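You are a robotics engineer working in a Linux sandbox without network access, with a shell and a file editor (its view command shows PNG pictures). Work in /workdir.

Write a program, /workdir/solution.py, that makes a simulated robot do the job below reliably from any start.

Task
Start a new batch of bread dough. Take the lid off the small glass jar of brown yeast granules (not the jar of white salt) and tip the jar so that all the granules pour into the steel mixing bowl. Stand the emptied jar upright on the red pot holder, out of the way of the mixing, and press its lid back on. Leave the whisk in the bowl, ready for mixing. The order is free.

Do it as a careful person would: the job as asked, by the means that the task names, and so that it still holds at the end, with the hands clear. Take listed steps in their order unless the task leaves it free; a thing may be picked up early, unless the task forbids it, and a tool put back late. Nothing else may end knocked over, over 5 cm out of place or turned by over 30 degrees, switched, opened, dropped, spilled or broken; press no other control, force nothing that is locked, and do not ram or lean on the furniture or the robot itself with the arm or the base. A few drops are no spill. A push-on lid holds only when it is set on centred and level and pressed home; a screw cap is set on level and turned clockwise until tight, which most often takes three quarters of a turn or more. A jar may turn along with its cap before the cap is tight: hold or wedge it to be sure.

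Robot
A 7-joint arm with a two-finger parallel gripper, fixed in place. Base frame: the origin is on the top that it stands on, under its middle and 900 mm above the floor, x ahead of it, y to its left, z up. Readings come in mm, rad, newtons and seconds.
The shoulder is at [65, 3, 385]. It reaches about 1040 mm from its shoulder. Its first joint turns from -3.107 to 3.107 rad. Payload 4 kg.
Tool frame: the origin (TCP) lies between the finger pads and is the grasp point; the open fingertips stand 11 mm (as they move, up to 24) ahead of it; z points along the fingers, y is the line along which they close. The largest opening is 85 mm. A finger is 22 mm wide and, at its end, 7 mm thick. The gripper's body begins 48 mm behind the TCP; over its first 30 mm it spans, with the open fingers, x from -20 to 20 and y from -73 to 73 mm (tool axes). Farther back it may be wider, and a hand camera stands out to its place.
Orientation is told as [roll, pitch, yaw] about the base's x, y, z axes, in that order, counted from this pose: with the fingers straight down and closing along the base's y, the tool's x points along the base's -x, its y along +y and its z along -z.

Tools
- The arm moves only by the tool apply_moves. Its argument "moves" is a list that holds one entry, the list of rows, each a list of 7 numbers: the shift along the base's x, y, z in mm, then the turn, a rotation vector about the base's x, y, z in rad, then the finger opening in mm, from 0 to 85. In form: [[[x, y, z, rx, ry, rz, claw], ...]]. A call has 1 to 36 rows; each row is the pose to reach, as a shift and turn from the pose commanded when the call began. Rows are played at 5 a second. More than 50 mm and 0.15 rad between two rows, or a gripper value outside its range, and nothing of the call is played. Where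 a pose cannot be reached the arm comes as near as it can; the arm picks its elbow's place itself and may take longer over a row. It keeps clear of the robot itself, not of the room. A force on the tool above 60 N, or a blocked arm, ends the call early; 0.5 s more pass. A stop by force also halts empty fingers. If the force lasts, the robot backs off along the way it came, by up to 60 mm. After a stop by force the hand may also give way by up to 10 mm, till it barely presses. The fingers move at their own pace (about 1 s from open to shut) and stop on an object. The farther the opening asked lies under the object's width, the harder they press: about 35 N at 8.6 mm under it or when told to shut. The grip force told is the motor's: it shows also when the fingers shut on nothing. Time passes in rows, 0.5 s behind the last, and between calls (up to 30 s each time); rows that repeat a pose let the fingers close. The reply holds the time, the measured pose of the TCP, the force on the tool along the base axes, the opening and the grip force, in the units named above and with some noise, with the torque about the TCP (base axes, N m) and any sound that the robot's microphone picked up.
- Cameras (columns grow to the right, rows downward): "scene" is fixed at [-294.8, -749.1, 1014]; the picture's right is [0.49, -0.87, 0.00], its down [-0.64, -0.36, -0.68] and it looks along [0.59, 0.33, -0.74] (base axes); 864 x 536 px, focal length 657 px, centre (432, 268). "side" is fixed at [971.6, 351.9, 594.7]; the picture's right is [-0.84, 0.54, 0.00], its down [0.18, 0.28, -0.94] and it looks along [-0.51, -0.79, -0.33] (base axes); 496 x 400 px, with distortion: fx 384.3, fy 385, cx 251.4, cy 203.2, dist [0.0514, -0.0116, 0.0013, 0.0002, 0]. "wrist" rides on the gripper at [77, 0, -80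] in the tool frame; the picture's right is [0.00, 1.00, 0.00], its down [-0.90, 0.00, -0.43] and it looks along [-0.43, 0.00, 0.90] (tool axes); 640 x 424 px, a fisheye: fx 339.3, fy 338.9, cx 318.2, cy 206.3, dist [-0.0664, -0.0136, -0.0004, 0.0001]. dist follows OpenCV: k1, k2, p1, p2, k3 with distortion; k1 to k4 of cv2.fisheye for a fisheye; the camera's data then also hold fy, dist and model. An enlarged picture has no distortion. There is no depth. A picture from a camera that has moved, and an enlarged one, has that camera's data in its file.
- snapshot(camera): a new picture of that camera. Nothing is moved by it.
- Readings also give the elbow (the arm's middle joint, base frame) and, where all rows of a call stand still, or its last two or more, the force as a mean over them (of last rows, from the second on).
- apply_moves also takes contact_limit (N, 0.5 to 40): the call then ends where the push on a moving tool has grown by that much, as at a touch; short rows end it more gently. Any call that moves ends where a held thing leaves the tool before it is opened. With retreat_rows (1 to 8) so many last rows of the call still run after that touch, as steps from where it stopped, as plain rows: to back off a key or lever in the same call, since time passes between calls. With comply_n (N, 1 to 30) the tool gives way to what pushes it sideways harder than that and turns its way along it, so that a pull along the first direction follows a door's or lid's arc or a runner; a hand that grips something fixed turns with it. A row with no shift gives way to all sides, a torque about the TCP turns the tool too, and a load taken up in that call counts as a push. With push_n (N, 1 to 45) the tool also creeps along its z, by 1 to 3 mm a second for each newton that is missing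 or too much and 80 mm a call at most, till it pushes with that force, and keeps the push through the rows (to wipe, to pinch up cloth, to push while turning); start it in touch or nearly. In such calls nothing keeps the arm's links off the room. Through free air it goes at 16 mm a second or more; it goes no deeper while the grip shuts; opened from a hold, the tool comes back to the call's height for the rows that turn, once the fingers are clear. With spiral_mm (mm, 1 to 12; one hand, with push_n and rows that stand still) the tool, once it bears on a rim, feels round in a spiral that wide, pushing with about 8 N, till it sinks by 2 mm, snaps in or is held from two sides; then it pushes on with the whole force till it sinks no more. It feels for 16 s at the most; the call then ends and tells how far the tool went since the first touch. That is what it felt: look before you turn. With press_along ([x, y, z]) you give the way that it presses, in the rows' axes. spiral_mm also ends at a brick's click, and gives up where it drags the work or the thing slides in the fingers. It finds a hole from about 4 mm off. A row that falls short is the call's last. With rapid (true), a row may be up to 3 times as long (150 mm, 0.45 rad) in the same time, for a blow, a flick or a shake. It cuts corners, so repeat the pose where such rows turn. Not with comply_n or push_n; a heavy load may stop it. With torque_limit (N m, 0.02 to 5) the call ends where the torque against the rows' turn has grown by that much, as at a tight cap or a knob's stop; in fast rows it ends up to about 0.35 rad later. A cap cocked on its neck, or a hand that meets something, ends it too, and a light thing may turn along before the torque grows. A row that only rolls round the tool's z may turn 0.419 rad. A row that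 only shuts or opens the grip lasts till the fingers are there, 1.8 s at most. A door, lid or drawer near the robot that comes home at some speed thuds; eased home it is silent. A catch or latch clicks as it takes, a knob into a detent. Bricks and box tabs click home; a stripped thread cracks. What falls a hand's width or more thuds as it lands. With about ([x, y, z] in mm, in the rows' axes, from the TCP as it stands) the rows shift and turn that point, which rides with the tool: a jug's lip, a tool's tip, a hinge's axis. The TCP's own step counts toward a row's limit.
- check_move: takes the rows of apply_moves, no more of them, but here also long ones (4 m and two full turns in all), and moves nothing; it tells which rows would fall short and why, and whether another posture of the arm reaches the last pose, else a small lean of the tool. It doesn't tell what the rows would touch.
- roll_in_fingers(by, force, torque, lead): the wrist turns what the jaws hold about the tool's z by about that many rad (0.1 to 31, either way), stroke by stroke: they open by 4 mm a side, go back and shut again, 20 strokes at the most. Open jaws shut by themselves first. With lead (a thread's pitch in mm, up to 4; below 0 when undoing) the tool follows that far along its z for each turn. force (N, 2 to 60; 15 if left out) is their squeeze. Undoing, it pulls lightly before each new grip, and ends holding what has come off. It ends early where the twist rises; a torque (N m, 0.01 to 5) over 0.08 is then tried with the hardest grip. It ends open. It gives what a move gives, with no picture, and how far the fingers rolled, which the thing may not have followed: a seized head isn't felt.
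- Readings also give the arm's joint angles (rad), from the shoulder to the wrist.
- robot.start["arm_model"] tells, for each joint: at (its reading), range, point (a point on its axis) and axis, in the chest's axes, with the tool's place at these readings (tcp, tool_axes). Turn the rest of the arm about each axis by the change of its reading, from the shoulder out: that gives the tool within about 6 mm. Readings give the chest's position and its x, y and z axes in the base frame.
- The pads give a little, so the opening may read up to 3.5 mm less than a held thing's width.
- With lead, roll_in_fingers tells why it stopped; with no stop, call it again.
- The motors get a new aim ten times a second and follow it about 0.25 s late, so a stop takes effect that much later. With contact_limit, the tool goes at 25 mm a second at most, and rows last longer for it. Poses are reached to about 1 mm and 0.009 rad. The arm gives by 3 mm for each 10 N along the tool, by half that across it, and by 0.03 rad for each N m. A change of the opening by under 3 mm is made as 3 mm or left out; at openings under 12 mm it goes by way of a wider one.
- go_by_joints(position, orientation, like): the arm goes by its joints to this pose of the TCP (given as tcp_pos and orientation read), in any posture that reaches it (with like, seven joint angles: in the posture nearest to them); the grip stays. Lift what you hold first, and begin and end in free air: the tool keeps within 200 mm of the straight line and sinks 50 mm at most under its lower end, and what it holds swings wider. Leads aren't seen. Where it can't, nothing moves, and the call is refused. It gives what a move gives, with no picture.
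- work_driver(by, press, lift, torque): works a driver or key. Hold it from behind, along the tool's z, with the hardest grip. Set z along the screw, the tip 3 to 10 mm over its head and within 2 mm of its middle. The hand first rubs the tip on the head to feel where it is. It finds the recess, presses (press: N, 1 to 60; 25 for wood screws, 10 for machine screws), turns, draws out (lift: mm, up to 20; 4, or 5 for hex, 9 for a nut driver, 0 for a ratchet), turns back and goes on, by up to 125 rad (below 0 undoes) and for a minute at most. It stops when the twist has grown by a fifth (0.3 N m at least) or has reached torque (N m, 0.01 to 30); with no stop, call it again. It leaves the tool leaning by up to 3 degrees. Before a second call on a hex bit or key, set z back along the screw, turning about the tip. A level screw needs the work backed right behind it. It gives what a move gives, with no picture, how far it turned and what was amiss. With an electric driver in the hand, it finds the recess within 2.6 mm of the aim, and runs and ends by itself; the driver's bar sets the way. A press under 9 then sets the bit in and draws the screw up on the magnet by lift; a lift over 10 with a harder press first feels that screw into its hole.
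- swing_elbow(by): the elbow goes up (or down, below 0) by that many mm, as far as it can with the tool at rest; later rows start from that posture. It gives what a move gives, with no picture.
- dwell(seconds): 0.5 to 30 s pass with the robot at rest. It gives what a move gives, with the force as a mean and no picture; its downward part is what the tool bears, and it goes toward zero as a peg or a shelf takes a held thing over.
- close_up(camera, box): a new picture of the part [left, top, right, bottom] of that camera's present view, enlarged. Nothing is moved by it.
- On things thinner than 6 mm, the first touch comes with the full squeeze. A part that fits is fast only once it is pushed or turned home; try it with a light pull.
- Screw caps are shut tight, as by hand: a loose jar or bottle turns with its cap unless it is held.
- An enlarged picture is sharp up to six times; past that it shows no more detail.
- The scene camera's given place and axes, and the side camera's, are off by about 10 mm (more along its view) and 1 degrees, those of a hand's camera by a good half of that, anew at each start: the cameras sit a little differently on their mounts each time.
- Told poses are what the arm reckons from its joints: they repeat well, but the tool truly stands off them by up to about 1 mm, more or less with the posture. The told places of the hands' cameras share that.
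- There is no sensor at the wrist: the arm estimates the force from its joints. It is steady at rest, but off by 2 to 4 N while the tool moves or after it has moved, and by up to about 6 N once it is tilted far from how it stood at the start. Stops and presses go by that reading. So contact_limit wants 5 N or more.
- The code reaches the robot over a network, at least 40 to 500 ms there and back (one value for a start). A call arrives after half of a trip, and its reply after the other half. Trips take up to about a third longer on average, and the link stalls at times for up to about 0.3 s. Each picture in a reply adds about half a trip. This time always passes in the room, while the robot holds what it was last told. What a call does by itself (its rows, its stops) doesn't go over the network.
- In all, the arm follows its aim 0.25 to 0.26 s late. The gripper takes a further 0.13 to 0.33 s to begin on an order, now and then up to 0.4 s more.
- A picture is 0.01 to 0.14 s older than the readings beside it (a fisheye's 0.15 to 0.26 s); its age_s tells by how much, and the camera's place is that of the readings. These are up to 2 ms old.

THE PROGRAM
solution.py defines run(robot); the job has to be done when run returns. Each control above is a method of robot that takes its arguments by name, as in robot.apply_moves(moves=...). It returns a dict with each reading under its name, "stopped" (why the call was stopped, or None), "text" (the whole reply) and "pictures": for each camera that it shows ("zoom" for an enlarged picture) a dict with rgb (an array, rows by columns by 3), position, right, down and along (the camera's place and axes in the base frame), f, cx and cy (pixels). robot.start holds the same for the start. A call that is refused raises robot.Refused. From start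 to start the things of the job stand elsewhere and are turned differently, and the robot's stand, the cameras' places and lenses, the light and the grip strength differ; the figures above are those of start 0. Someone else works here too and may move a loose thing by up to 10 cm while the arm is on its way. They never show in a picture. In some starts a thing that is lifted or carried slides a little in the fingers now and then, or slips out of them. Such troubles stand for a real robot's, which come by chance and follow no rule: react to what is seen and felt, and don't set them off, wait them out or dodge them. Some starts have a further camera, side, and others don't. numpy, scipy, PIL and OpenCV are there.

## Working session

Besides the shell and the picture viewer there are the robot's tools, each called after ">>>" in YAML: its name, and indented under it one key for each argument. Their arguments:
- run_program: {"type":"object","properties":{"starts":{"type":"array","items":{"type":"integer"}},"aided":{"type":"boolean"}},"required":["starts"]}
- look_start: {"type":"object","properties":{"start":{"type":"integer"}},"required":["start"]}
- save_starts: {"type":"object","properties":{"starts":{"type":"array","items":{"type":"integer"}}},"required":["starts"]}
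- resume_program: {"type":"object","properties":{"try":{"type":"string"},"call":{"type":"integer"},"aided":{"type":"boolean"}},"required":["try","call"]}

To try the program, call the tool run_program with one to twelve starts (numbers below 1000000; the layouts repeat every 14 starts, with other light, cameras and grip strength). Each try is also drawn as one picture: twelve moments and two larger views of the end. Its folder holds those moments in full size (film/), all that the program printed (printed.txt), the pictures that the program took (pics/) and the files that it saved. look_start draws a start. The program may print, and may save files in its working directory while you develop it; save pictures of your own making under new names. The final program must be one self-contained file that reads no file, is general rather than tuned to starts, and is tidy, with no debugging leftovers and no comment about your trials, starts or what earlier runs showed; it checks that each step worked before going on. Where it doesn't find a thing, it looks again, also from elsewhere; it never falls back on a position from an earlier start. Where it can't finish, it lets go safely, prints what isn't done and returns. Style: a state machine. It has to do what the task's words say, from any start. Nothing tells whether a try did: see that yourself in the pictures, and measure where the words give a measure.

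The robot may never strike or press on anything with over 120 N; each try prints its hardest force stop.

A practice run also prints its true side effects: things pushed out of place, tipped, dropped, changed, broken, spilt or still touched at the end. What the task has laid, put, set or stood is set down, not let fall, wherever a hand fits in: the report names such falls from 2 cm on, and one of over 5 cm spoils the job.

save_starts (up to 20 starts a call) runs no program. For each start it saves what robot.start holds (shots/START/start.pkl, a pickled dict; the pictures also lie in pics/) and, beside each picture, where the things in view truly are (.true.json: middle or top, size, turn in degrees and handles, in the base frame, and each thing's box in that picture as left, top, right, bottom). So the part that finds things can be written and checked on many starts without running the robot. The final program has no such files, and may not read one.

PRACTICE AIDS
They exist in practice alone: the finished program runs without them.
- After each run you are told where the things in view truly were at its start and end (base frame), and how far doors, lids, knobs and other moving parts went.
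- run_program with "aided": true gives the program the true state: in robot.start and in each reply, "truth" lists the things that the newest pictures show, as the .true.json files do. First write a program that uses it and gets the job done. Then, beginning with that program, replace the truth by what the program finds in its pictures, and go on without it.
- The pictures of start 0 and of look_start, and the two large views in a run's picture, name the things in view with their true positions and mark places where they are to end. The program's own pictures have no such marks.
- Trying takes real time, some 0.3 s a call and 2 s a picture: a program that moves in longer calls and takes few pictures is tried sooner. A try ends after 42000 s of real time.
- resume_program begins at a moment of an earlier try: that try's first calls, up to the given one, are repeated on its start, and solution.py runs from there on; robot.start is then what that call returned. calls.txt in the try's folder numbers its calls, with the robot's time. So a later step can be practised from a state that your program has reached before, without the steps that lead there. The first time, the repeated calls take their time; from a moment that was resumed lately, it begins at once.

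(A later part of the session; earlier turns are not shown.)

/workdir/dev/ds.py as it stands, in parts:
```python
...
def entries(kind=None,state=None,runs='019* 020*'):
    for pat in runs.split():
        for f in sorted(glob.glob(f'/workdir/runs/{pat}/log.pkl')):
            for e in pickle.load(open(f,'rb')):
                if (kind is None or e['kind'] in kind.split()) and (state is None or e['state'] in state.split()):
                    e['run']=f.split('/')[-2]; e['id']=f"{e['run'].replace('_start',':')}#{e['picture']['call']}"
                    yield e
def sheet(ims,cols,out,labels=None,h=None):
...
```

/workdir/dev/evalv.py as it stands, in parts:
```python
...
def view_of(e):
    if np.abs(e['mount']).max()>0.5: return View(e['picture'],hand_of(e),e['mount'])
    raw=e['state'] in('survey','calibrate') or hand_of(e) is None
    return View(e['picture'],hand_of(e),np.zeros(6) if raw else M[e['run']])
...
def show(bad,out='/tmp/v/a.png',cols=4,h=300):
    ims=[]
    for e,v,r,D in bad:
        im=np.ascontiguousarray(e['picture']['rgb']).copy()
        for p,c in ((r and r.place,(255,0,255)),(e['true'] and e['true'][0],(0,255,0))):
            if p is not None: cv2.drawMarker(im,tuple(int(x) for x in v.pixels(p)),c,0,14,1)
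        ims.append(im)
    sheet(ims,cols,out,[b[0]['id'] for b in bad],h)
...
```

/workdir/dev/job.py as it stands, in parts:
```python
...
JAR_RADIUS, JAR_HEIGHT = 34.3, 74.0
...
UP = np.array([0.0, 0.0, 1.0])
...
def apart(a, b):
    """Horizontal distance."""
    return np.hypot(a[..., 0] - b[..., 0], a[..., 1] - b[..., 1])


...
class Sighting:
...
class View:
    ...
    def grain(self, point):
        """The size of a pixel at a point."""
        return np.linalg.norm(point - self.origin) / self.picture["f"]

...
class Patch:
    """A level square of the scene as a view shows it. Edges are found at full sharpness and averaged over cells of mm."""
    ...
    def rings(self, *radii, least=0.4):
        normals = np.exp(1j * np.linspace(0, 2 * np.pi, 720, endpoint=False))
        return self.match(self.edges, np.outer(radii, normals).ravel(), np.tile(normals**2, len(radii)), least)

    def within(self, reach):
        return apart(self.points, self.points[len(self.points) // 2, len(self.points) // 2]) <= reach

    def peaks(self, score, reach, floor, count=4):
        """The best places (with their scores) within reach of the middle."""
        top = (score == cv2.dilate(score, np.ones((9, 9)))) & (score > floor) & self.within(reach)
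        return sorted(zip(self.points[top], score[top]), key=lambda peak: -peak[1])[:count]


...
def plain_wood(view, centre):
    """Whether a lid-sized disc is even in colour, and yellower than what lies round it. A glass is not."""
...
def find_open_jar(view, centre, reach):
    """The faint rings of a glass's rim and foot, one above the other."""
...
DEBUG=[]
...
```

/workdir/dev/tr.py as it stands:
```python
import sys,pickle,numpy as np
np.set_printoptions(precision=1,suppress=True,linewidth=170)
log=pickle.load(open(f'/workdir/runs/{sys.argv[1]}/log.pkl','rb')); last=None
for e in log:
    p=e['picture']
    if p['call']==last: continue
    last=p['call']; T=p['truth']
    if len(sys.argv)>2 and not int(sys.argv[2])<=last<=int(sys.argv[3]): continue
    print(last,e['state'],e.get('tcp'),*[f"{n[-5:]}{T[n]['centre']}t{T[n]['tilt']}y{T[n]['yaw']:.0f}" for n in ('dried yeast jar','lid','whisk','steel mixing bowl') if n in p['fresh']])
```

>>> run_program:
  starts: [117,118,119,120,121,122,123,124,125,126]
  aided: true

```text
start 117: the program ran to its end; ended at 466 s after 201 calls; force stops 0; side effects: none; picture: runs/030_start117/film.png
truly, at the start (base frame, mm): dried yeast jar middle [750.0, 0.0, 37.0], turned 180.0 degrees; steel mixing bowl middle [952.0, 34.0, 63.0], turned 171.0 degrees; pot holder middle [325.0, 9.0, 6.0], turned -132.0 degrees; whisk middle [795.0, -229.0, 27.0], turned 180.0 degrees
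truly, at the end (base frame, mm): dried yeast jar middle [318.0, 11.0, 48.0], turned 78.0 degrees; steel mixing bowl middle [951.0, 33.0, 63.0], turned 170.0 degrees; pot holder middle [325.0, 9.0, 6.0], turned -132.0 degrees; whisk middle [983.0, 46.0, 108.0], turned -160.0 degrees; kitchen scale tare button middle [986.0, -167.0, 19.0], slid to -0.0 (shut 0.0, open 2.0); kitchen scale middle [1045.0, -250.0, 9.0], turned -177.0 degrees
truly, parts that move: middle bench cupboard drawer slides from 0 (shut) to 475 (open) mm: 0 at the start, 0 to 0 on the way, 0 at the end; kitchen scale tare button slides from 0 (shut) to 2 (open) mm: -0 at the start, -0 to -0 on the way, -0 at the end; top left bench unit drawer slides from 0 (shut) to 475 (open) mm: 0 at the start, 0 to 0 on the way, 0 at the end; dial turns from 0 (shut) to 355 (open) degrees: 0 at the start, 0 to 0 on the way, 0 at the end; second left bench unit drawer slides from 0 (shut) to 475 (open) mm: 0 at the start, 0 to 0 on the way, 0 at the end
survey calibrate open_jar [38 z193.9 heard: pop] park_lid [41 z29.7 ] grip_jar 
   DIFF 53 grip_jar find_open_jar 45.0 None [738.  -1.  74.]
grip_jar: the open jar is not under the hand
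grip_jar 
   DIFF 63 grip_jar find_open_jar 45.0 None [738.  -1.  74.]
grip_jar: the open jar is not under the hand
grip_jar 
   DIFF 73 grip_jar find_open_jar 45.0 None [738.  -1.  74.]
grip_jar: the open jar is not under the hand
grip_jar pour stand_jar [108 z56.3 ] check_jar fetch_lid set_lid 
  !! 128 apply_moves [558.7, 15.9, 235.7] [0.0, 1.9, -1.6] 58.5 stopped in row 7: the held thing left the tool; the commanded pose is now the measured one heard: thud
set_lid: the lid has left the fingers
inspect_l fetch_lid set_lid [153 z110.8 ] inspect_l press_lid [161 z126.5 heard: snap] pick_whis place_whi check_whi The job is done.
mount [ 3.6  2.2 -6.7  0.4  0.   0.2]

start 118: the program ran to its end; ended at 349 s after 182 calls; force stops 0; side effects: none; picture: runs/030_start118/film.png
truly, at the start (base frame, mm): dried yeast jar middle [750.0, 0.0, 37.0], turned 180.0 degrees; steel mixing bowl middle [1043.0, 25.0, 63.0], turned -173.0 degrees; pot holder middle [530.0, -35.0, 6.0], turned 74.0 degrees; whisk middle [795.0, -230.0, 27.0], turned 180.0 degrees
truly, at the end (base frame, mm): dried yeast jar middle [543.0, -35.0, 47.0], turned 136.0 degrees; steel mixing bowl middle [1045.0, 26.0, 63.0], turned -172.0 degrees; pot holder middle [530.0, -35.0, 6.0], turned 74.0 degrees; whisk middle [1013.0, -4.0, 101.0], turned 47.0 degrees; kitchen scale tare button middle [986.0, -167.0, 19.0], slid to -0.0 (shut 0.0, open 2.0); kitchen scale middle [1045.0, -250.0, 9.0], turned -177.0 degrees
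truly, parts that move: middle bench cupboard drawer slides from 0 (shut) to 475 (open) mm: 0 at the start, 0 to 0 on the way, 0 at the end; kitchen scale tare button slides from 0 (shut) to 2 (open) mm: -0 at the start, -0 to -0 on the way, -0 at the end; top left bench unit drawer slides from 0 (shut) to 475 (open) mm: 0 at the start, 0 to 0 on the way, 0 at the end; dial turns from 0 (shut) to 355 (open) degrees: 0 at the start, 0 to 0 on the way, 0 at the end
survey calibrate open_jar [38 z193.8 heard: pop] park_lid [41 z28.5 ] grip_jar pour stand_jar [79 z52.6 ] check_jar fetch_lid set_lid inspect_l press_lid [113 z126.5 heard: snap] pick_whis lay_whisk pick_whis place_whi check_whi The job is done.
mount [  7.9   6.5 -12.5   0.2  -0.    0.2]

start 119: the program ran to its end; ended at 409 s after 209 calls; force stops 0; side effects: yeast jar tipped; picture: runs/030_start119/film.png
truly, at the start (base frame, mm): dried yeast jar middle [750.0, 0.0, 37.0], turned 180.0 degrees; steel mixing bowl middle [1053.0, 31.0, 63.0], turned -83.0 degrees; pot holder middle [449.0, 15.0, 6.0], turned 78.0 degrees; whisk middle [795.0, -229.0, 27.0], turned 180.0 degrees
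truly, at the end (base frame, mm): dried yeast jar middle [636.0, -8.0, 34.0], turned -78.0 degrees; steel mixing bowl middle [1054.0, 32.0, 63.0], turned -84.0 degrees; pot holder middle [448.0, 15.0, 6.0], turned 78.0 degrees; whisk middle [1025.0, -3.0, 102.0], turned 46.0 degrees; kitchen scale tare button middle [986.0, -167.0, 19.0], slid to -0.0 (shut 0.0, open 2.0); kitchen scale middle [1045.0, -250.0, 9.0], turned -177.0 degrees
truly, parts that move: middle bench cupboard drawer slides from 0 (shut) to 475 (open) mm: 0 at the start, 0 to 0 on the way, 0 at the end; kitchen scale tare button slides from 0 (shut) to 2 (open) mm: -0 at the start, -0 to -0 on the way, -0 at the end; top left bench unit drawer slides from 0 (shut) to 475 (open) mm: 0 at the start, 0 to 0 on the way, 0 at the end; dial turns from 0 (shut) to 355 (open) degrees: 0 at the start, 0 to 0 on the way, 0 at the end
survey calibrate open_jar [38 z194.1 heard: pop] park_lid [41 z29.5 ] grip_jar pour 
  !! 57 apply_moves [737.0, 1.2, 234.3] [2.0, -2.2, 0.5] 15.8 stopped in row 4: the held thing left the tool; the commanded pose is now the measured one heard: thud
pour: the open jar has left the fingers
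grip_jar 
   DIFF 63 grip_jar find_open_jar 130.0 None [648.  -7.  72.]

   DIFF 67 grip_jar find_open_jar 130.0 None [648.  -7.  72.]

   DIFF 70 grip_jar find_open_jar 750.0 [1078.6 -433.4   74. ] [648.  -7.  72.]
grip_jar: no viewpoint is within reach
grip_jar grip_jar: no viewpoint is within reach
grip_jar grip_jar: no viewpoint is within reach
grip_jar grip_jar: no viewpoint is within reach
grip_jar grip_jar: no viewpoint is within reach
pick_whis lay_whisk [93 z53.1 ] lay_whisk_nearer: something lies where the whisk was to go
pick_whis lay_whisk [129 z52.6 ] lay_whisk_nearer: something lies where the whisk was to go
pick_whis lay_whisk [165 z37.3 ] pick_whis place_whi 
   DIFF 196 place_whisk find_bowl 130.0 None [1053.   31.  125.]
check_whi Not done: the yeast is not all in the bowl; the jar does not stand on the pot holder; the lid is not pressed back on.
mount [-2.6 -5.5 -1.2  0.3 -0.1 -0.1]

start 120: the program ran to its end; ended at 373 s after 160 calls; force stops 0; side effects: none; picture: runs/030_start120/film.png
truly, at the start (base frame, mm): dried yeast jar middle [600.0, 0.0, 37.0], turned 180.0 degrees; steel mixing bowl middle [850.0, -10.0, 63.0], turned 180.0 degrees; pot holder middle [436.0, 54.0, 6.0], turned -175.0 degrees; whisk middle [645.0, -230.0, 27.0], turned 180.0 degrees; lid middle [600.0, 0.0, 77.0], turned 180.0 degrees
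truly, at the end (base frame, mm): dried yeast jar middle [433.0, 71.0, 47.0], turned 104.0 degrees; steel mixing bowl middle [850.0, -11.0, 63.0], turned 180.0 degrees; pot holder middle [436.0, 54.0, 6.0], turned -175.0 degrees; whisk middle [895.0, 16.0, 99.0], turned -148.0 degrees; kitchen scale tare button middle [836.0, -167.0, 19.0], slid to -0.0 (shut 0.0, open 2.0); kitchen scale middle [895.0, -250.0, 9.0], turned -177.0 degrees
truly, parts that move: kitchen scale tare button slides from 0 (shut) to 2 (open) mm: -0 at the start, -0 to -0 on the way, -0 at the end; middle bench cupboard drawer slides from 0 (shut) to 475 (open) mm: 0 at the start, 0 to 0 on the way, 0 at the end; dial turns from 0 (shut) to 355 (open) degrees: 0 at the start, 0 to 0 on the way, 0 at the end
survey calibrate open_jar [40 z195.4 heard: pop] park_lid [43 z31.0 ] grip_jar pour stand_jar [81 z51.2 ] check_jar fetch_lid set_lid [107 z111.0 ] inspect_l press_lid [119 z126.4 heard: snap] pick_whis place_whi check_whi The job is done.
mount [ 8.2  0.4 -9.8 -0.4 -0.5 -0.6]

start 121: the program ran to its end; ended at 484 s after 215 calls; force stops 0; side effects: none; picture: runs/030_start121/film.png
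truly, at the start (base frame, mm): dried yeast jar middle [424.0, 424.0, 37.0], turned -135.0 degrees; steel mixing bowl middle [641.0, 700.0, 63.0], turned 48.0 degrees; pot holder middle [229.0, 229.0, 6.0], turned 63.0 degrees; whisk middle [618.0, 294.0, 27.0], turned -135.0 degrees
truly, at the end (base frame, mm): dried yeast jar middle [241.0, 222.0, 47.0], turned -88.0 degrees; steel mixing bowl middle [639.0, 705.0, 63.0], turned 50.0 degrees; pot holder middle [229.0, 229.0, 6.0], turned 63.0 degrees; whisk middle [664.0, 655.0, 96.0], turned 114.0 degrees; kitchen scale tare button middle [709.0, 473.0, 19.0], slid to -0.0 (shut 0.0, open 2.0); kitchen scale middle [810.0, 456.0, 9.0], turned -132.0 degrees
truly, parts that move: kitchen scale tare button slides from 0 (shut) to 2 (open) mm: -0 at the start, -0 to -0 on the way, -0 at the end; middle bench cupboard drawer slides from 0 (shut) to 475 (open) mm: 0 at the start, 0 to 0 on the way, 0 at the end; top left bench unit drawer slides from 0 (shut) to 475 (open) mm: 0 at the start, 0 to 0 on the way, 0 at the end; dial turns from 0 (shut) to 355 (open) degrees: 0 at the start, 0 to 0 on the way, 0 at the end; second left bench unit drawer slides from 0 (shut) to 475 (open) mm: 0 at the start, 0 to 0 on the way, 0 at the end
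survey calibrate open_jar [40 z195.6 heard: pop] park_lid [43 z30.6 ] grip_jar 
   DIFF 55 grip_jar find_open_jar 45.0 None [419. 418.  74.]
grip_jar: the open jar is not under the hand
grip_jar 
   DIFF 65 grip_jar find_open_jar 45.0 None [419. 418.  74.]
grip_jar: the open jar is not under the hand
grip_jar 
   DIFF 75 grip_jar find_open_jar 45.0 None [419. 418.  74.]
grip_jar: the open jar is not under the hand
grip_jar pour stand_jar 
   DIFF 109 stand_jar find_pad 130.0 [258.8 234.6  12. ] [229. 229.  12.]
[110 z53.0 ] check_jar fetch_lid set_lid [136 z111.0 ] inspect_l press_lid [148 z126.4 heard: snap] pick_whis place_whi 
  !! 169 apply_moves [700.9, 382.5, 97.3] [-1.2, -1.1, 0.2] 0.0 stopped in row 4: the held thing left the tool; the commanded pose is now the measured one 
place_whisk: the whisk has left the fingers
check_whi check_whisk: the whisk is not seen in the bowl
pick_whis place_whi check_whi The job is done.
mount [ 1.4 -3.7  1.3  0.2 -0.6  0.1]

start 122: the program ran to its end; ended at 315 s after 153 calls; force stops 0; side effects: none; picture: runs/030_start122/film.png
truly, at the start (base frame, mm): dried yeast jar middle [700.0, -50.0, 37.0], turned 180.0 degrees; steel mixing bowl middle [1001.0, -29.0, 63.0], turned 92.0 degrees; pot holder middle [527.0, -68.0, 6.0], turned 17.0 degrees; whisk middle [745.0, -280.0, 27.0], turned 180.0 degrees
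truly, at the end (base frame, mm): dried yeast jar middle [530.0, -83.0, 47.0], turned -146.0 degrees; steel mixing bowl middle [999.0, -24.0, 63.0], turned 94.0 degrees; pot holder middle [527.0, -68.0, 6.0], turned 17.0 degrees; whisk middle [1010.0, -57.0, 106.0], turned 117.0 degrees; kitchen scale tare button middle [935.0, -217.0, 19.0], slid to -0.0 (shut 0.0, open 2.0); kitchen scale middle [995.0, -300.0, 9.0], turned -177.0 degrees
truly, parts that move: middle bench cupboard drawer slides from 0 (shut) to 475 (open) mm: 0 at the start, 0 to 0 on the way, 0 at the end; kitchen scale tare button slides from 0 (shut) to 2 (open) mm: -0 at the start, -0 to -0 on the way, -0 at the end; top left bench unit drawer slides from 0 (shut) to 475 (open) mm: 0 at the start, 0 to 0 on the way, 0 at the end; second left bench unit drawer slides from 0 (shut) to 475 (open) mm: 0 at the start, 0 to 0 on the way, 0 at the end; dial turns from 0 (shut) to 355 (open) degrees: 0 at the start, 0 to 0 on the way, 0 at the end
survey calibrate open_jar [38 z195.5 heard: pop] park_lid [41 z30.5 ] grip_jar pour stand_jar [79 z52.7 ] check_jar fetch_lid set_lid 
   DIFF 101 set_lid find_open_jar 130.0 [528.1 -79.9  86. ] [530. -83.  84.]
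[105 z111.4 ] inspect_l press_lid [113 z126.0 heard: snap] pick_whis place_whi check_whi The job is done.
mount [ 1.5  3.3 -0.6  0.1 -0.3 -0.3]

start 123: the program ran to its end; ended at 314 s after 159 calls; force stops 0; side effects: none; picture: runs/030_start123/film.png
truly, at the start (base frame, mm): dried yeast jar middle [650.0, 0.0, 37.0], turned 180.0 degrees; steel mixing bowl middle [900.0, -10.0, 63.0], turned -180.0 degrees; pot holder middle [381.0, 21.0, 6.0], turned 157.0 degrees; whisk middle [695.0, -229.0, 27.0], turned 180.0 degrees
truly, at the end (base frame, mm): dried yeast jar middle [385.0, 37.0, 47.0], turned 141.0 degrees; steel mixing bowl middle [900.0, -10.0, 63.0], turned -180.0 degrees; pot holder middle [381.0, 21.0, 6.0], turned 157.0 degrees; whisk middle [936.0, -50.0, 98.0], turned 125.0 degrees; kitchen scale tare button middle [886.0, -167.0, 19.0], slid to -0.0 (shut 0.0, open 2.0); kitchen scale middle [945.0, -250.0, 9.0], turned -177.0 degrees
truly, parts that move: middle bench cupboard drawer slides from 0 (shut) to 475 (open) mm: 0 at the start, 0 to 0 on the way, 0 at the end; kitchen scale tare button slides from 0 (shut) to 2 (open) mm: -0 at the start, -0 to -0 on the way, -0 at the end; top left bench unit drawer slides from 0 (shut) to 475 (open) mm: 0 at the start, 0 to 0 on the way, 0 at the end; dial turns from 0 (shut) to 355 (open) degrees: 0 at the start, 0 to 0 on the way, 0 at the end; second left bench unit drawer slides from 0 (shut) to 475 (open) mm: 0 at the start, 0 to 0 on the way, 0 at the end
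survey calibrate open_jar [40 z195.3 heard: pop] park_lid [43 z30.9 ] grip_jar pour stand_jar [81 z52.3 ] check_jar fetch_lid set_lid inspect_l press_lid [119 z126.5 heard: snap] pick_whis place_whi check_whi The job is done.
mount [ 1.6 -2.7  2.2  0.4 -0.1  0.4]

start 124: the program ran to its end; ended at 304 s after 155 calls; force stops 0; side effects: none; picture: runs/030_start124/film.png
truly, at the start (base frame, mm): dried yeast jar middle [700.0, -50.0, 37.0], turned 180.0 degrees; steel mixing bowl middle [950.0, -60.0, 63.0], turned -180.0 degrees; pot holder middle [432.0, 3.0, 6.0], turned -17.0 degrees; whisk middle [785.0, -391.0, 27.0], turned -102.0 degrees
truly, at the end (base frame, mm): dried yeast jar middle [429.0, -9.0, 47.0], turned 145.0 degrees; steel mixing bowl middle [952.0, -63.0, 63.0], turned 178.0 degrees; pot holder middle [432.0, 3.0, 6.0], turned -17.0 degrees; whisk middle [942.0, -30.0, 107.0], turned -80.0 degrees; kitchen scale middle [995.0, -300.0, 9.0], turned -177.0 degrees
truly, parts that move: middle bench cupboard drawer slides from 0 (shut) to 475 (open) mm: 0 at the start, 0 to 0 on the way, 0 at the end; kitchen scale tare button slides from 0 (shut) to 2 (open) mm: -0 at the start, -0 to -0 on the way, -0 at the end; top left bench unit drawer slides from 0 (shut) to 475 (open) mm: 0 at the start, 0 to 0 on the way, 0 at the end; dial turns from 0 (shut) to 355 (open) degrees: 0 at the start, 0 to 0 on the way, 0 at the end
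survey calibrate open_jar [38 z194.5 heard: pop] park_lid [41 z29.7 ] grip_jar pour stand_jar [79 z49.8 ] check_jar fetch_lid set_lid [105 z109.1 heard: snap] inspect_l press_lid [115 z126.4 ] pick_whis place_whi check_whi The job is done.
mount [-2.4 -2.6  6.3  0.  -0.1 -0.1]

start 125: the program ran to its end; ended at 341 s after 160 calls; force stops 0; side effects: none; picture: runs/030_start125/film.png
truly, at the start (base frame, mm): dried yeast jar middle [424.0, 354.0, 37.0], turned -135.0 degrees; steel mixing bowl middle [686.0, 678.0, 63.0], turned -44.0 degrees; pot holder middle [271.0, 132.0, 6.0], turned 127.0 degrees; whisk middle [750.0, 144.0, 27.0], turned 136.0 degrees; dough ball middle [488.0, -79.0, 25.0]; dough ball middle [444.0, -117.0, 28.0]; plastic dough tub middle [637.0, -25.0, 63.0], turned 118.0 degrees; glass baking dish middle [464.0, -145.0, 32.0], turned 128.0 degrees; dough ball middle [498.0, -161.0, 27.0]; dough ball middle [441.0, -199.0, 28.0]; terry towel middle [491.0, -119.0, 3.0], its own corners [[643.0, 189.0, 7.0], [195.0, -208.0, 5.0], [354.0, -429.0, 6.0], [803.0, -33.0, 3.0]], 100% lying open; bread dough middle [630.0, -36.0, 21.0]; dough ball middle [533.0, -228.0, 27.0]; dough ball middle [578.0, -198.0, 25.0]; dough ball middle [478.0, -263.0, 27.0]
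truly, at the end (base frame, mm): dried yeast jar middle [280.0, 143.0, 47.0], turned 175.0 degrees; steel mixing bowl middle [686.0, 678.0, 63.0], turned -44.0 degrees; pot holder middle [271.0, 132.0, 6.0], turned 127.0 degrees; whisk middle [717.0, 632.0, 96.0], turned 126.0 degrees; kitchen scale tare button middle [709.0, 402.0, 19.0], slid to -0.0 (shut 0.0, open 2.0); wooden spoon middle [901.0, 598.0, 8.0], turned 41.0 degrees; kitchen scale middle [810.0, 386.0, 9.0], turned -132.0 degrees
truly, parts that move: middle bench cupboard drawer slides from 0 (shut) to 475 (open) mm: 0 at the start, 0 to 0 on the way, 0 at the end; kitchen scale tare button slides from 0 (shut) to 2 (open) mm: -0 at the start, -0 to -0 on the way, -0 at the end; top left bench unit drawer slides from 0 (shut) to 475 (open) mm: 0 at the start, 0 to 0 on the way, 0 at the end; second left bench unit drawer slides from 0 (shut) to 475 (open) mm: 0 at the start, 0 to 0 on the way, 0 at the end; dial turns from 0 (shut) to 355 (open) degrees: 0 at the start, 0 to 0 on the way, 0 at the end
survey calibrate open_jar [41 z195.0 heard: pop] park_lid [44 z31.1 ] grip_jar pour stand_jar [82 z51.2 ] check_jar fetch_lid set_lid [108 z110.6 ] inspect_l press_lid [120 z126.5 heard: snap] pick_whis place_whi check_whi The job is done.
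mount [-1.7  0.9 -0.3  0.3  0.  -0.3]

start 126: the program ran to its end; ended at 362 s after 191 calls; force stops 0; side effects: none; picture: runs/030_start126/film.png
truly, at the start (base frame, mm): dried yeast jar middle [424.0, -495.0, 37.0], turned 135.0 degrees; steel mixing bowl middle [720.0, -764.0, 63.0], turned -137.0 degrees; pot holder middle [135.0, -231.0, 6.0], turned 84.0 degrees; whisk middle [355.0, -704.0, 27.0], turned 55.0 degrees
truly, at the end (base frame, mm): dried yeast jar middle [157.0, -253.0, 47.0], turned 8.0 degrees; steel mixing bowl middle [723.0, -762.0, 63.0], turned -136.0 degrees; pot holder middle [135.0, -231.0, 6.0], turned 84.0 degrees; whisk middle [674.0, -783.0, 95.0], turned 25.0 degrees; kitchen scale tare button middle [473.0, -780.0, 19.0], slid to -0.0 (shut 0.0, open 2.0); kitchen scale middle [456.0, -880.0, 9.0], turned 138.0 degrees; wooden spoon middle [668.0, -972.0, 8.0], turned -49.0 degrees
truly, parts that move: kitchen scale tare button slides from 0 (shut) to 2 (open) mm: -0 at the start, -0 to -0 on the way, -0 at the end; middle bench cupboard drawer slides from 0 (shut) to 475 (open) mm: 0 at the start, 0 to 0 on the way, 0 at the end; dial turns from 0 (shut) to 355 (open) degrees: 0 at the start, 0 to 0 on the way, 0 at the end
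survey 
   DIFF 1 survey find_bowl 750.0 None [ 720. -764.  125.]

   DIFF 4 survey find_pad 750.0 None [ 135. -231.   12.]
calibrate open_jar 
   DIFF 31 open_jar find_pad 130.0 None [ 135. -231.   12.]
[41 z194.8 heard: pop] park_lid [44 z29.8 ] grip_jar pour stand_jar [82 z50.3 ] check_jar fetch_lid set_lid [108 z110.1 ] inspect_l press_lid [120 z126.0 heard: snap] pick_whis 
   DIFF 126 pick_whisk find_pad 130.0 None [ 135. -231.   12.]

   DIFF 137 pick_whisk find_whisk 45.0 [ 333.1 -741.5   18. ] [ 351.2 -713.7   14. ]
lay_whisk pick_whis 
   DIFF 155 pick_whisk find_pad 130.0 None [ 135. -231.   12.]
place_whi check_whi The job is done.
mount [  2.9   5.5 -11.5   0.1   0.    0.4]
```

```bash
cd /workdir; python3 dev/tr.py 030_start119 45 75; ls runs/030_start119/pics | grep png | tr '\n' ' '; python3 dev/tr.py 027_start99 50 66;  python3 dev/tr.py 020_start100 35 55; cat > /tmp/t.py <<'EOF'
from ds import *
ims=[];L=[]
for run,lo,hi in (('030_start119',60,68),('027_start99',60,66),('020_start100',48,54)):
    seen=set()
    for e in entries(None,None,run):
        c=e['picture']['call']
        if lo<=c<=hi and c not in seen and len(seen)<2: seen.add(c); ims.append(e['picture']['rgb']); L.append(e['id'])
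sheet(ims,2,'/tmp/v/a.png',L,424)
EOF
cd dev; PYTHONPATH=.:$PYTHONPATH python3 /tmp/t.py
```

```text
48 grip_jar [715.6   0.  178.3] t jar[738.0, -1.0, 37.0]t0y-179 lid[612.0, -26.0, 13.0]t0y-178 whisk[795.0, -229.0, 27.0]t0y180  bowl[1053.0, 31.0, 63.0]t0y-83
53 grip_jar [720.   10.9  98.4] t jar[738.0, -1.0, 37.0]t0y-179 lid[612.0, -26.0, 13.0]t0y-178 whisk[795.0, -229.0, 27.0]t0y180  bowl[1053.0, 31.0, 63.0]t0y-83
63 grip_jar [701.5   1.1 179.3] t jar[648.0, -7.0, 35.0]t90y-79 lid[572.0, -32.0, 13.0]t0y-178 whisk[795.0, -229.0, 27.0]t0y180  bowl[1053.0, 31.0, 63.0]t0y-83
67 grip_jar [706.1 -15.5 248.6] t jar[648.0, -7.0, 35.0]t90y-79 lid[572.0, -32.0, 13.0]t0y-178 whisk[795.0, -229.0, 27.0]t0y180  bowl[1053.0, 31.0, 63.0]t0y-83
70 grip_jar [684.7  -6.8 494.3] t jar[648.0, -7.0, 35.0]t90y-79 whisk[795.0, -229.0, 27.0]t0y180  bowl[1053.0, 31.0, 63.0]t0y-83
72 pick_whisk [685.6  -6.8 495.3] t jar[648.0, -7.0, 35.0]t90y-79 whisk[795.0, -229.0, 27.0]t0y180  bowl[1053.0, 31.0, 63.0]t0y-83
75 pick_whisk [961.7  27.5 304.6] t jar[648.0, -7.0, 35.0]t90y-79 whisk[795.0, -229.0, 27.0]t0y180  bowl[1053.0, 31.0, 63.0]t0y-83
000_scene.png 000_side.png 000_wrist.png 001_scene.png 005_wrist.png 009_wrist.png 011_wrist.png 012_zoom.png 018_wrist.png 019_zoom.png 024_wrist.png 025_zoom.png 029_wrist.png 030_zoom.png 035_wrist.png 038_wrist.png 044_wrist.png 061_wrist.png 067_wrist.png 080_wrist.png 085_wrist.png 088_wrist.png 091_wrist.png 094_wrist.png 098_wrist.png 104_wrist.png 134_wrist.png 137_wrist.png 140_wrist.png 146_wrist.png 175_wrist.png 178_wrist.png 181_wrist.png 187_wrist.png 207_wrist.png 211_wrist.png 214_wrist.png 216_wrist.png 222_wrist.png 230_wrist.png 233_wrist.png 246_wrist.png 53 grip_jar [672.1  14.6  97.9] t jar[689.0, 1.0, 37.0]t0y180 lid[560.0, 3.0, 13.0]t0y-180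 whisk[745.0, -230.0, 27.0]t0y180  bowl[971.0, 57.0, 63.0]t0y-179
62 grip_jar [653.    2.1 178.3] t jar[722.0, 78.0, 35.0]t90y156 lid[560.0, 3.0, 13.0]t0y-180 whisk[745.0, -230.0, 27.0]t0y180  bowl[971.0, 57.0, 63.0]t0y-179
64 grip_jar [686.9  73.4 178.3] t jar[722.0, 78.0, 35.0]t90y156 lid[560.0, 3.0, 13.0]t0y-180 whisk[745.0, -230.0, 27.0]t0y180  bowl[971.0, 57.0, 63.0]t0y-179
37 grip_jar [663.8   0.2 178.8] t jar[688.0, -1.0, 37.0]t0y179 lid[560.0, 4.0, 13.0]t0y-174 whisk[745.0, -230.0, 27.0]t0y180  bowl[992.0, 42.0, 63.0]t0y-101
50 grip_jar [653.3  -0.7 179.2] t jar[753.0, -50.0, 35.0]t90y-128 lid[560.0, 4.0, 13.0]t0y-174 whisk[745.0, -230.0, 27.0]t0y180  bowl[992.0, 42.0, 63.0]t0y-101
52 grip_jar [717.9 -47.5 178.2] t jar[753.0, -50.0, 35.0]t90y-128 lid[560.0, 4.0, 13.0]t0y-174 whisk[745.0, -230.0, 27.0]t0y180  bowl[992.0, 42.0, 63.0]t0y-101
```

View /tmp/v/a.png

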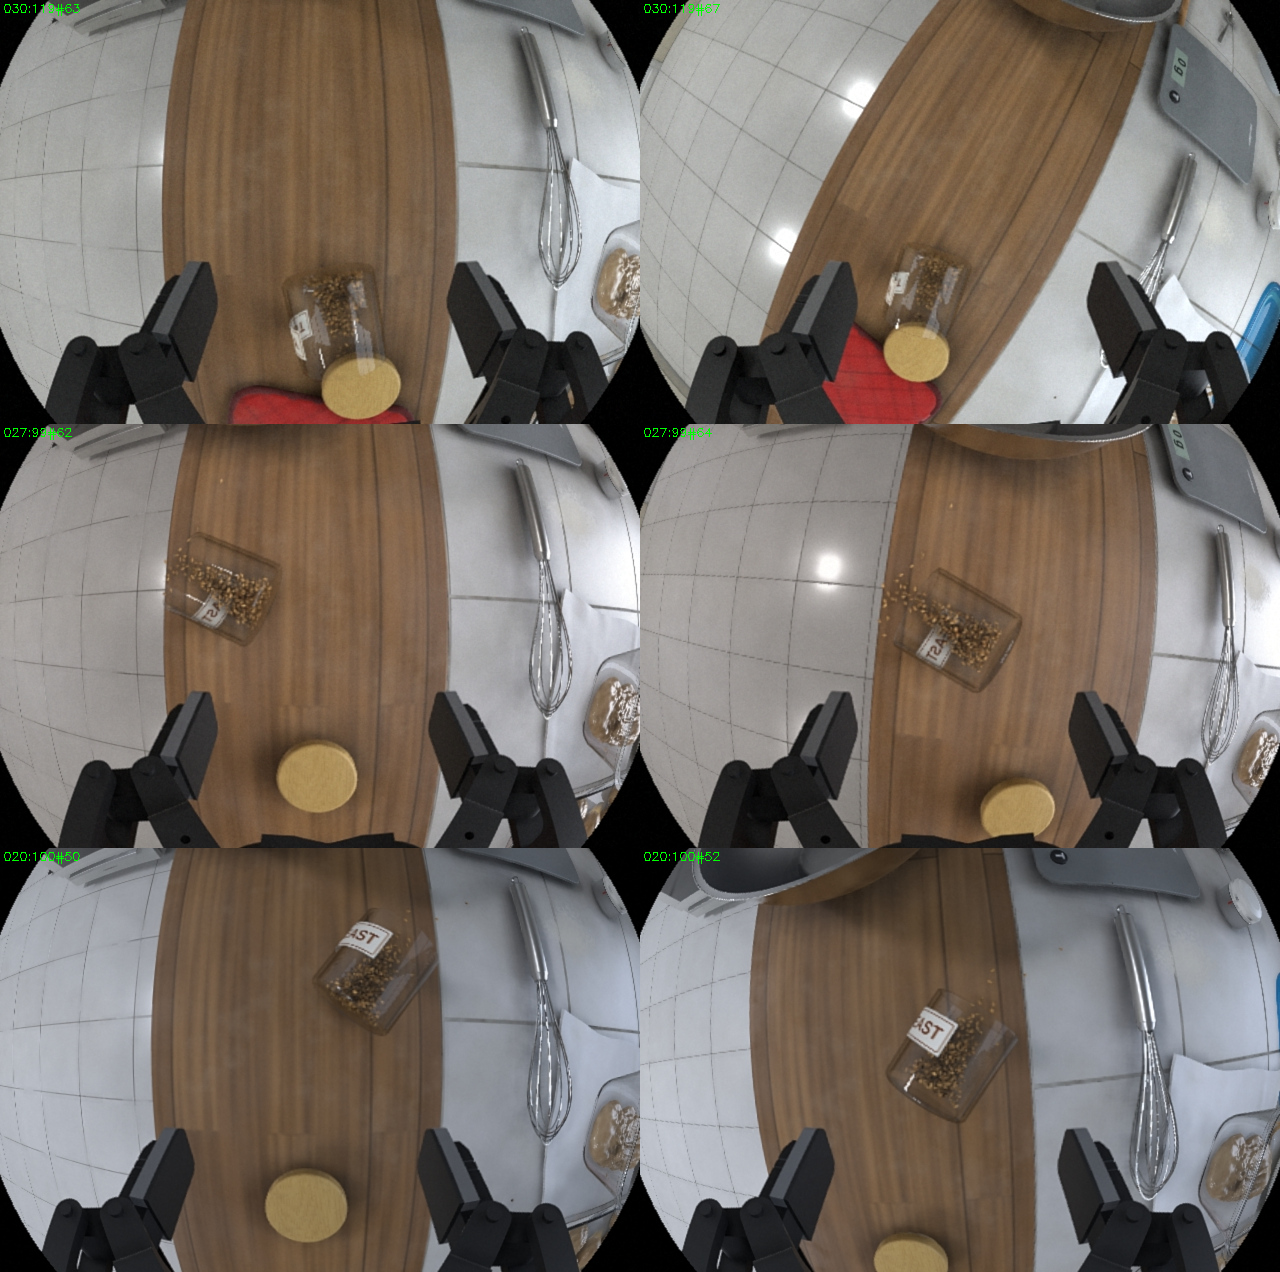

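```bash
cd /workdir/dev; grep -h -A1 '!!' ../runs/020_start100/printed.txt ../runs/027_start99/printed.txt | cut -c1-150 | head; cat > /tmp/t.py <<'EOF'
from evalv import *
bad=[]
for e in entries('find_open_jar','grip_jar','029* 030*'):
    v=view_of(e); job.DEBUG.clear(); r=find_open_jar(v,e['centre'],e['reach'])
    if e['reach']<50:
        print(e['id'],[np.r_[100*d[0],d[1][:2]-e['true'][0][:2]] for d in job.DEBUG[:3]], r is not None)
        if e['id'] in('030:117#53','030:121#55','030:120#55','030:118#53'): bad.append((e,v,r,0))
show(bad,cols=2,h=424)
EOF
export PYTHONPATH=.:$PYTHONPATH; python3 /tmp/t.py; python3 - <<'EOF'
import pickle,glob
s=pickle.load(open(sorted(glob.glob('/workdir/shots/*/start.pkl'))[0],'rb'))
print([j['range'] for j in s['arm_model']['joints']] if 'joints' in s['arm_model'] else s['arm_model'])
EOF
```

```text
  !! 45 apply_moves [684.8, -3.2, 225.2] [-0.1, 2.3, 0.3] 29.9 stopped in row 4: the held thing left the tool; the commanded pose is now the measured 
pour: what was held has left the fingers
--
  !! 57 apply_moves [688.1, 2.3, 234.9] [-3.0, -0.4, -0.7] 41.6 stopped in row 4: the held thing left the tool; the commanded pose is now the measured
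pour: the open jar has left the fingers
029:113#53 [array([31.2, -0.8,  0.7]), array([20. , -6.3,  7.7]), array([13.6,  6.7,  6.2])] True
029:113#67 [array([30.1, -1.5,  1.1]), array([13.4, 12. ,  6.1]), array([10.5,  4. , -9.9])] True
029:114#52 [array([32.8, -2.6, -0.2]), array([ 15.1, -16.1,  -5.2]), array([ 12.2, -23.1,  -0.7])] True
029:115#53 [array([37.3, -2.8, -0.9]), array([ 12.2, -38.8,   1.1]), array([ 12. , -34.8,   1.1])] True
029:116#51 [array([32.5, -1. ,  1.1]), array([29.3, -4. ,  3.6]), array([13.9, 10.5,  6.6])] True
030:117#53 [array([27.3, -2. , -1.8]), array([25.2, -4.5, -4.3]), array([23.8, -5.5, -1.3])] False
030:117#63 [array([26. , -1.7, -1.7]), array([23.7, -3.7, -4.7]), array([22.9, -5.2, -1.2])] False
030:117#73 [array([27.6, -3.6, -4.7]), array([26.6, -1.6, -2.2]), array([24.9, -5.1, -1.7])] False
030:118#53 [array([32.8, -1.3, -0.9]), array([ 13.4, -17.3,  -5.9]), array([ 13.4, -20.8,  -3.9])] True
030:119#53 [array([32.4,  0.1,  2.4]), array([18. , -3.4,  9.4]), array([14.1,  2.6, 11.4])] True
030:120#55 [array([31.4, -0.2, -1.4]), array([ 15.7,  -5.7, -11.4]), array([10.8, 11.8, -2.9])] True
030:121#55 [array([27.8,  0. , -2.1]), array([26.9,  2. , -5.6]), array([12. , -8. , 12.9])] False
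030:121#65 [array([26.4,  0.5, -5.7]), array([26.2,  0.5, -2.2]), array([14.6, -2.5, 16.3])] False
030:121#75 [array([25.7,  1.4, -5.6]), array([25.7, -0.1, -2.1]), array([12. , -7.1, 14.4])] False
030:122#53 [array([30.5, -3.4,  0.3]), array([14. ,  3.6, 12.3]), array([12.6,  2.1, 15.3])] True
030:123#55 [array([32. , -1.3, -0. ]), array([12.6,  9.2,  7.5]), array([ 10.2, -27.8,   5. ])] True
030:124#53 [array([33.9, -2.7,  1. ]), array([13.1,  5.3,  6. ]), array([11.9,  9.8,  6.5])] True
030:125#56 [array([31.2, -3.1,  0.7]), array([30. , -0.1, -1.3]), array([10.2,  3.4, 11.2])] True
030:126#56 [array([30.5, -1.2, -0.9]), array([25.7, -5.7, -0.4]), array([ 16.4, -14.2,  -3.4])] True
{'at': [2.09178, -0.76585, 1.42541, 1.61722, 0.758, 1.63694, 2.48343], 'range': [[-3.05433, 3.05433], [-2.19911, 2.19911], [-3.05433, 3.05433], [0.03491, 2.53073], [-3.05433, 3.05433], [-2.04204, 2.04204], [-3.05433, 3.05433]], 'point': [[60.0, 0.0, -128.3], [64.7, 2.7, 0.0], [142.8, -120.6, 151.7], [212.3, -243.6, 307.7], [373.7, -112.9, 326.0], [457.2, -48.1, 333.1], [457.2, -47.9, 165.6]], 'axis': [[0.0, 0.0, 1.0], [-0.8673, -0.4977, 0.0], [-0.345, 0.6011, -0.7209], [-0.4806, 0.5465, 0.6858], [-0.7893, -0.6103, -0.0668], [-0.6117, 0.7911, -0.0001], [-0.0007, -0.0003, 1.0]], 'slides': [False, False, False, False, False, False, False], 'tcp': [457.3, -47.9, 23.6], 'tool_axes': [[-1.0, 0.0, -0.0007], [0.0, 1.0, 0.0003], [0.0007, 0.0003, -1.0]]}
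```

View /tmp/v/a.png

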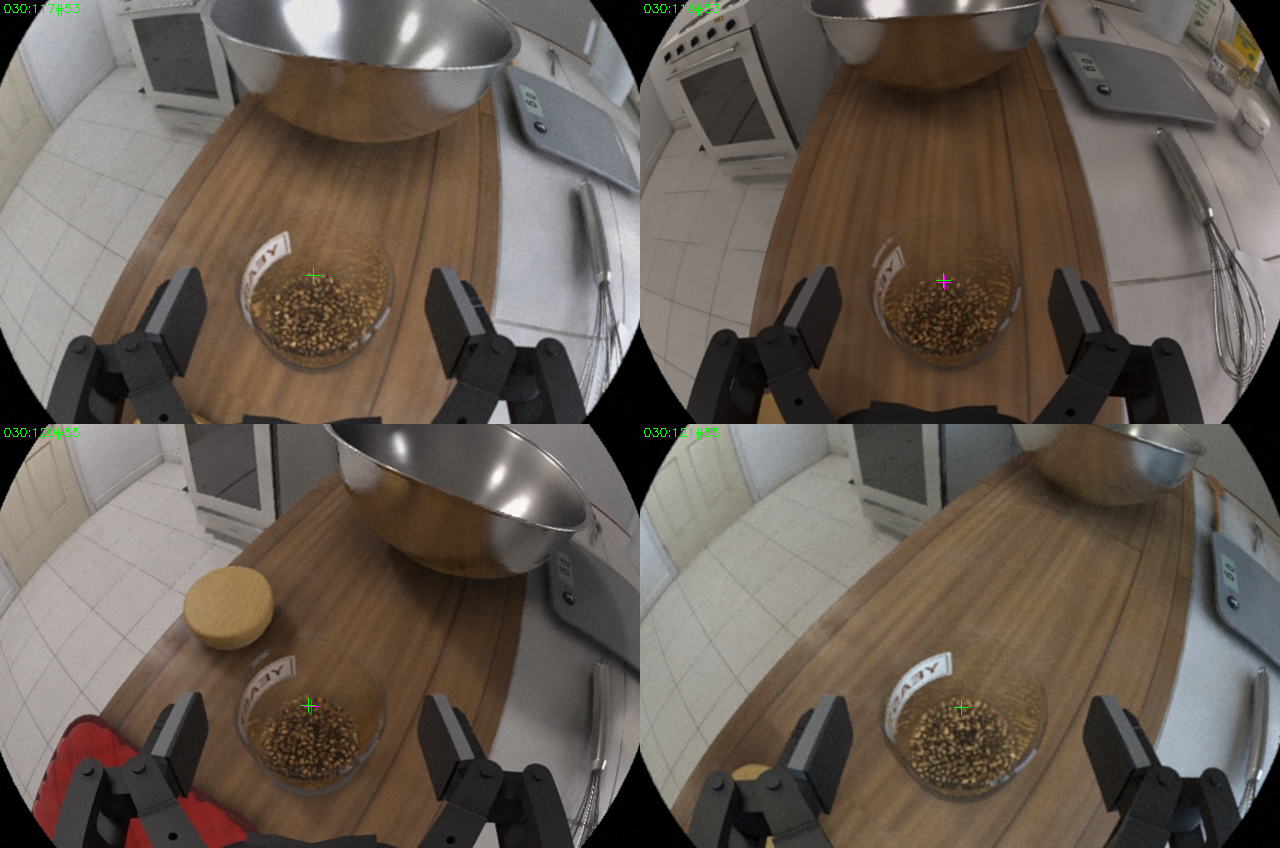

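```bash
cd /workdir/dev; cat > /tmp/t.py <<'EOF'
from evalv import *
def sc(view,centre,reach,lo):
    mm = np.clip(view.grain(centre), lo, 2.0)
    rim, foot = (Patch(view, centre - drop * UP, reach + 45, mm) for drop in (0, JAR_HEIGHT - 5))
    score = 0.6 * rim.rings(JAR_RADIUS - 3, JAR_RADIUS, JAR_RADIUS + 0.4) + 0.4 * foot.rings(JAR_RADIUS - 3, JAR_RADIUS)
    return rim,score
E=[e for e in entries('find_open_jar',None,'027* 028* 029* 030*') if e['reach']<200 and e['picture']['truth']['dried yeast jar']['tilt']<10 and e['picture']['truth']['dried yeast jar']['centre'][2]<60]
for lo in (0.5,0.75,1.0):
    S=collections.defaultdict(list)
    for e in E:
        v=view_of(e); reach=max(e['reach'],60) if e['reach']>10 else 8
        rim,s=sc(v,e['centre'],reach,lo); d=apart(rim.points,e['true'][0]); w=rim.within(reach)
        i=np.unravel_index(np.argmax(s*(d<8)),s.shape)
        fa=[x for p,x in rim.peaks(s,reach,0.05,30) if apart(p,e['true'][0])>15 and not plain_wood(v,p)]
        S[(e['state'],int(round((v.origin[2]-e['centre'][2])/50)*50),e['reach']<10)].append((100*s[i],d[i],100*max(fa+[0])))
    print(lo)
    for k,a in sorted(S.items()):
        a=np.array(a); print('  ',k,len(a),'true',np.percentile(a[:,0],[0,10,50]),'err',np.percentile(a[:,1],[50,90,100]),'false',np.percentile(a[:,2],[50,90,100]))
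EOF
export PYTHONPATH=.:$PYTHONPATH; python3 /tmp/t.py
```

```text
0.5
   ('check_jar', 200, False) 18 true [41.6 45.2 56.5] err [1.5 1.9 2.6] false [18.3 19.9 20.4]
   ('check_jar', 250, False) 2 true [46.2 46.9 49.8] err [2.1 2.3 2.4] false [20.  21.2 21.5]
   ('grip_jar', 150, False) 36 true [26.4 28.4 33.7] err [2.3 3.7 5.9] false [12.7 15.9 17.7]
   ('grip_jar', 200, False) 42 true [31.6 34.2 39.3] err [1.7 2.7 4.1] false [17.7 35.4 38.2]
   ('grip_jar', 250, False) 3 true [34.2 35.2 38.9] err [1.7 1.9 1.9] false [18.6 20.7 21.3]
   ('set_lid', 200, False) 19 true [40.  41.1 47.8] err [1.3 2.2 3.7] false [21.4 25.6 35.4]
   ('set_lid', 200, True) 19 true [44.5 48.6 52.6] err [1.1 2.5 2.7] false [0. 0. 0.]
   ('set_lid', 250, False) 2 true [47.  47.8 51. ] err [1.8 2.  2. ] false [22.6 24.6 25.1]
   ('set_lid', 250, True) 2 true [55.3 55.9 58.5] err [1.6 2.  2.1] false [0. 0. 0.]
0.75
   ('check_jar', 200, False) 18 true [42.7 47.6 58.6] err [1.2 2.  2.5] false [18.5 20.5 20.8]
   ('check_jar', 250, False) 2 true [46.2 47.1 50.7] err [2.  2.1 2.2] false [19.9 21.8 22.2]
   ('grip_jar', 150, False) 36 true [28.5 30.4 34.7] err [2.4 3.8 6. ] false [12.6 16.4 19.6]
   ('grip_jar', 200, False) 42 true [32.8 34.6 40.2] err [1.9 3.  4.4] false [18.2 37.9 40.5]
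   ('grip_jar', 250, False) 3 true [35.3 36.1 39.2] err [1.6 3.3 3.7] false [17.9 18.3 18.4]
   ('set_lid', 200, False) 19 true [40.4 42.5 49.3] err [1.4 2.4 3.2] false [21.9 26.  36. ]
   ('set_lid', 200, True) 19 true [46.5 47.7 53.8] err [1.1 1.8 3.1] false [0. 0. 0.]
   ('set_lid', 250, False) 2 true [47.2 48.1 51.8] err [1.9 2.2 2.2] false [23.2 25.5 26.1]
   ('set_lid', 250, True) 2 true [53.3 54.4 59. ] err [1.4 1.6 1.7] false [0. 0. 0.]
1.0
   ('check_jar', 200, False) 18 true [43.7 47.9 61.2] err [1.4 2.2 2.8] false [19.3 21.7 22.3]
   ('check_jar', 250, False) 2 true [45.1 46.4 51.9] err [1.9 2.  2.1] false [20.2 22.7 23.3]
   ('grip_jar', 150, False) 36 true [29.1 31.3 35. ] err [2.5 5.3 6.7] false [12.3 17.5 21.6]
   ('grip_jar', 200, False) 42 true [34.4 36.3 41.2] err [2.  3.1 4.2] false [18.  44.6 46.5]
   ('grip_jar', 250, False) 3 true [37.8 38.  38.4] err [2.2 3.  3.2] false [18.6 20.5 21. ]
   ('set_lid', 200, False) 19 true [41.6 44.6 51.2] err [1.5 2.2 3.2] false [22.2 28.4 37.8]
   ('set_lid', 200, True) 19 true [41.1 46.3 52.1] err [1.1 2.2 3.2] false [0. 0. 0.]
   ('set_lid', 250, False) 2 true [47.1 48.4 53.3] err [1.7 1.9 2. ] false [24.8 27.5 28.2]
   ('set_lid', 250, True) 2 true [49.3 50.7 56.1] err [1.7 2.1 2.2] false [0. 0. 0.]
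```

```bash
cd /workdir/dev; cat > /tmp/t.py <<'EOF'
from evalv import *
def sc(view,centre,reach,lo):
    mm = np.clip(view.grain(centre), lo, 2.0)
    rim, foot = (Patch(view, centre - drop * UP, reach + 45, mm) for drop in (0, JAR_HEIGHT - 5))
    a,b=rim.rings(JAR_RADIUS - 3, JAR_RADIUS, JAR_RADIUS + 0.4), foot.rings(JAR_RADIUS - 3, JAR_RADIUS)
    return rim,0.6*a+0.4*b,a,b
E=[e for e in entries('find_open_jar',None,'027* 028* 029* 030*') if 100<e['reach']<200 and e['picture']['truth']['dried yeast jar']['tilt']<10 and e['picture']['truth']['dried yeast jar']['centre'][2]<60]
bad=[];T=[]
for e in E:
    v=view_of(e); reach=130
    rim,s,a,b=sc(v,e['centre'],reach,0.75); d=apart(rim.points,e['true'][0])
    i=np.unravel_index(np.argmax(s*(d<8)),s.shape); T.append((a[i],b[i],rim.seen[i]))
    for p,x in rim.peaks(s,reach,0.25,30):
        if apart(p,e['true'][0])>15 and not plain_wood(v,p):
            j=np.unravel_index(np.argmin(apart(rim.points,p)),s.shape)
            print(e['id'],e['state'],np.array([x,a[j],b[j],s[i],a[i],b[i]])*100); bad.append((e,v,Sighting(p),0)); break
print(np.percentile(T,[0,10,50],axis=0)*100)
show(bad[:9],cols=3,h=300)
EOF
export PYTHONPATH=.:$PYTHONPATH; python3 /tmp/t.py
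```

```text
027:111#101 grip_jar [35.4 48.9 15.1 33.7 39.1 25.8]
027:111#103 grip_jar [40.5 54.3 19.9 32.9 34.3 30.8]
027:111#109 grip_jar [40.  53.3 19.9 35.5 36.1 34.7]
027:111#115 grip_jar [40.  52.5 21.1 34.5 33.6 35.8]
027:111#121 grip_jar [38.2 50.6 19.7 34.1 35.5 32. ]
027:111#127 grip_jar [38.6 52.2 18.2 32.8 34.3 30.6]
027:112#121 set_lid [26.1 33.1 15.5 56.4 64.9 43.5]
028:100#101 set_lid [27.3 35.1 15.5 62.2 65.2 57.6]
028:105#99 set_lid [36.  46.7 20.  63.  67.9 55.7]
029:116#99 set_lid [25.6 34.4 12.3 50.9 56.2 43.1]
030:121#132 set_lid [25.1 30.5 16.9 44.3 45.6 42.4]
030:122#101 set_lid [25.6 35.1 11.4 54.7 57.7 50.1]
[[ 33.2   6.6 100. ]
 [ 39.1  12.6 100. ]
 [ 55.6  30.  100. ]]
```

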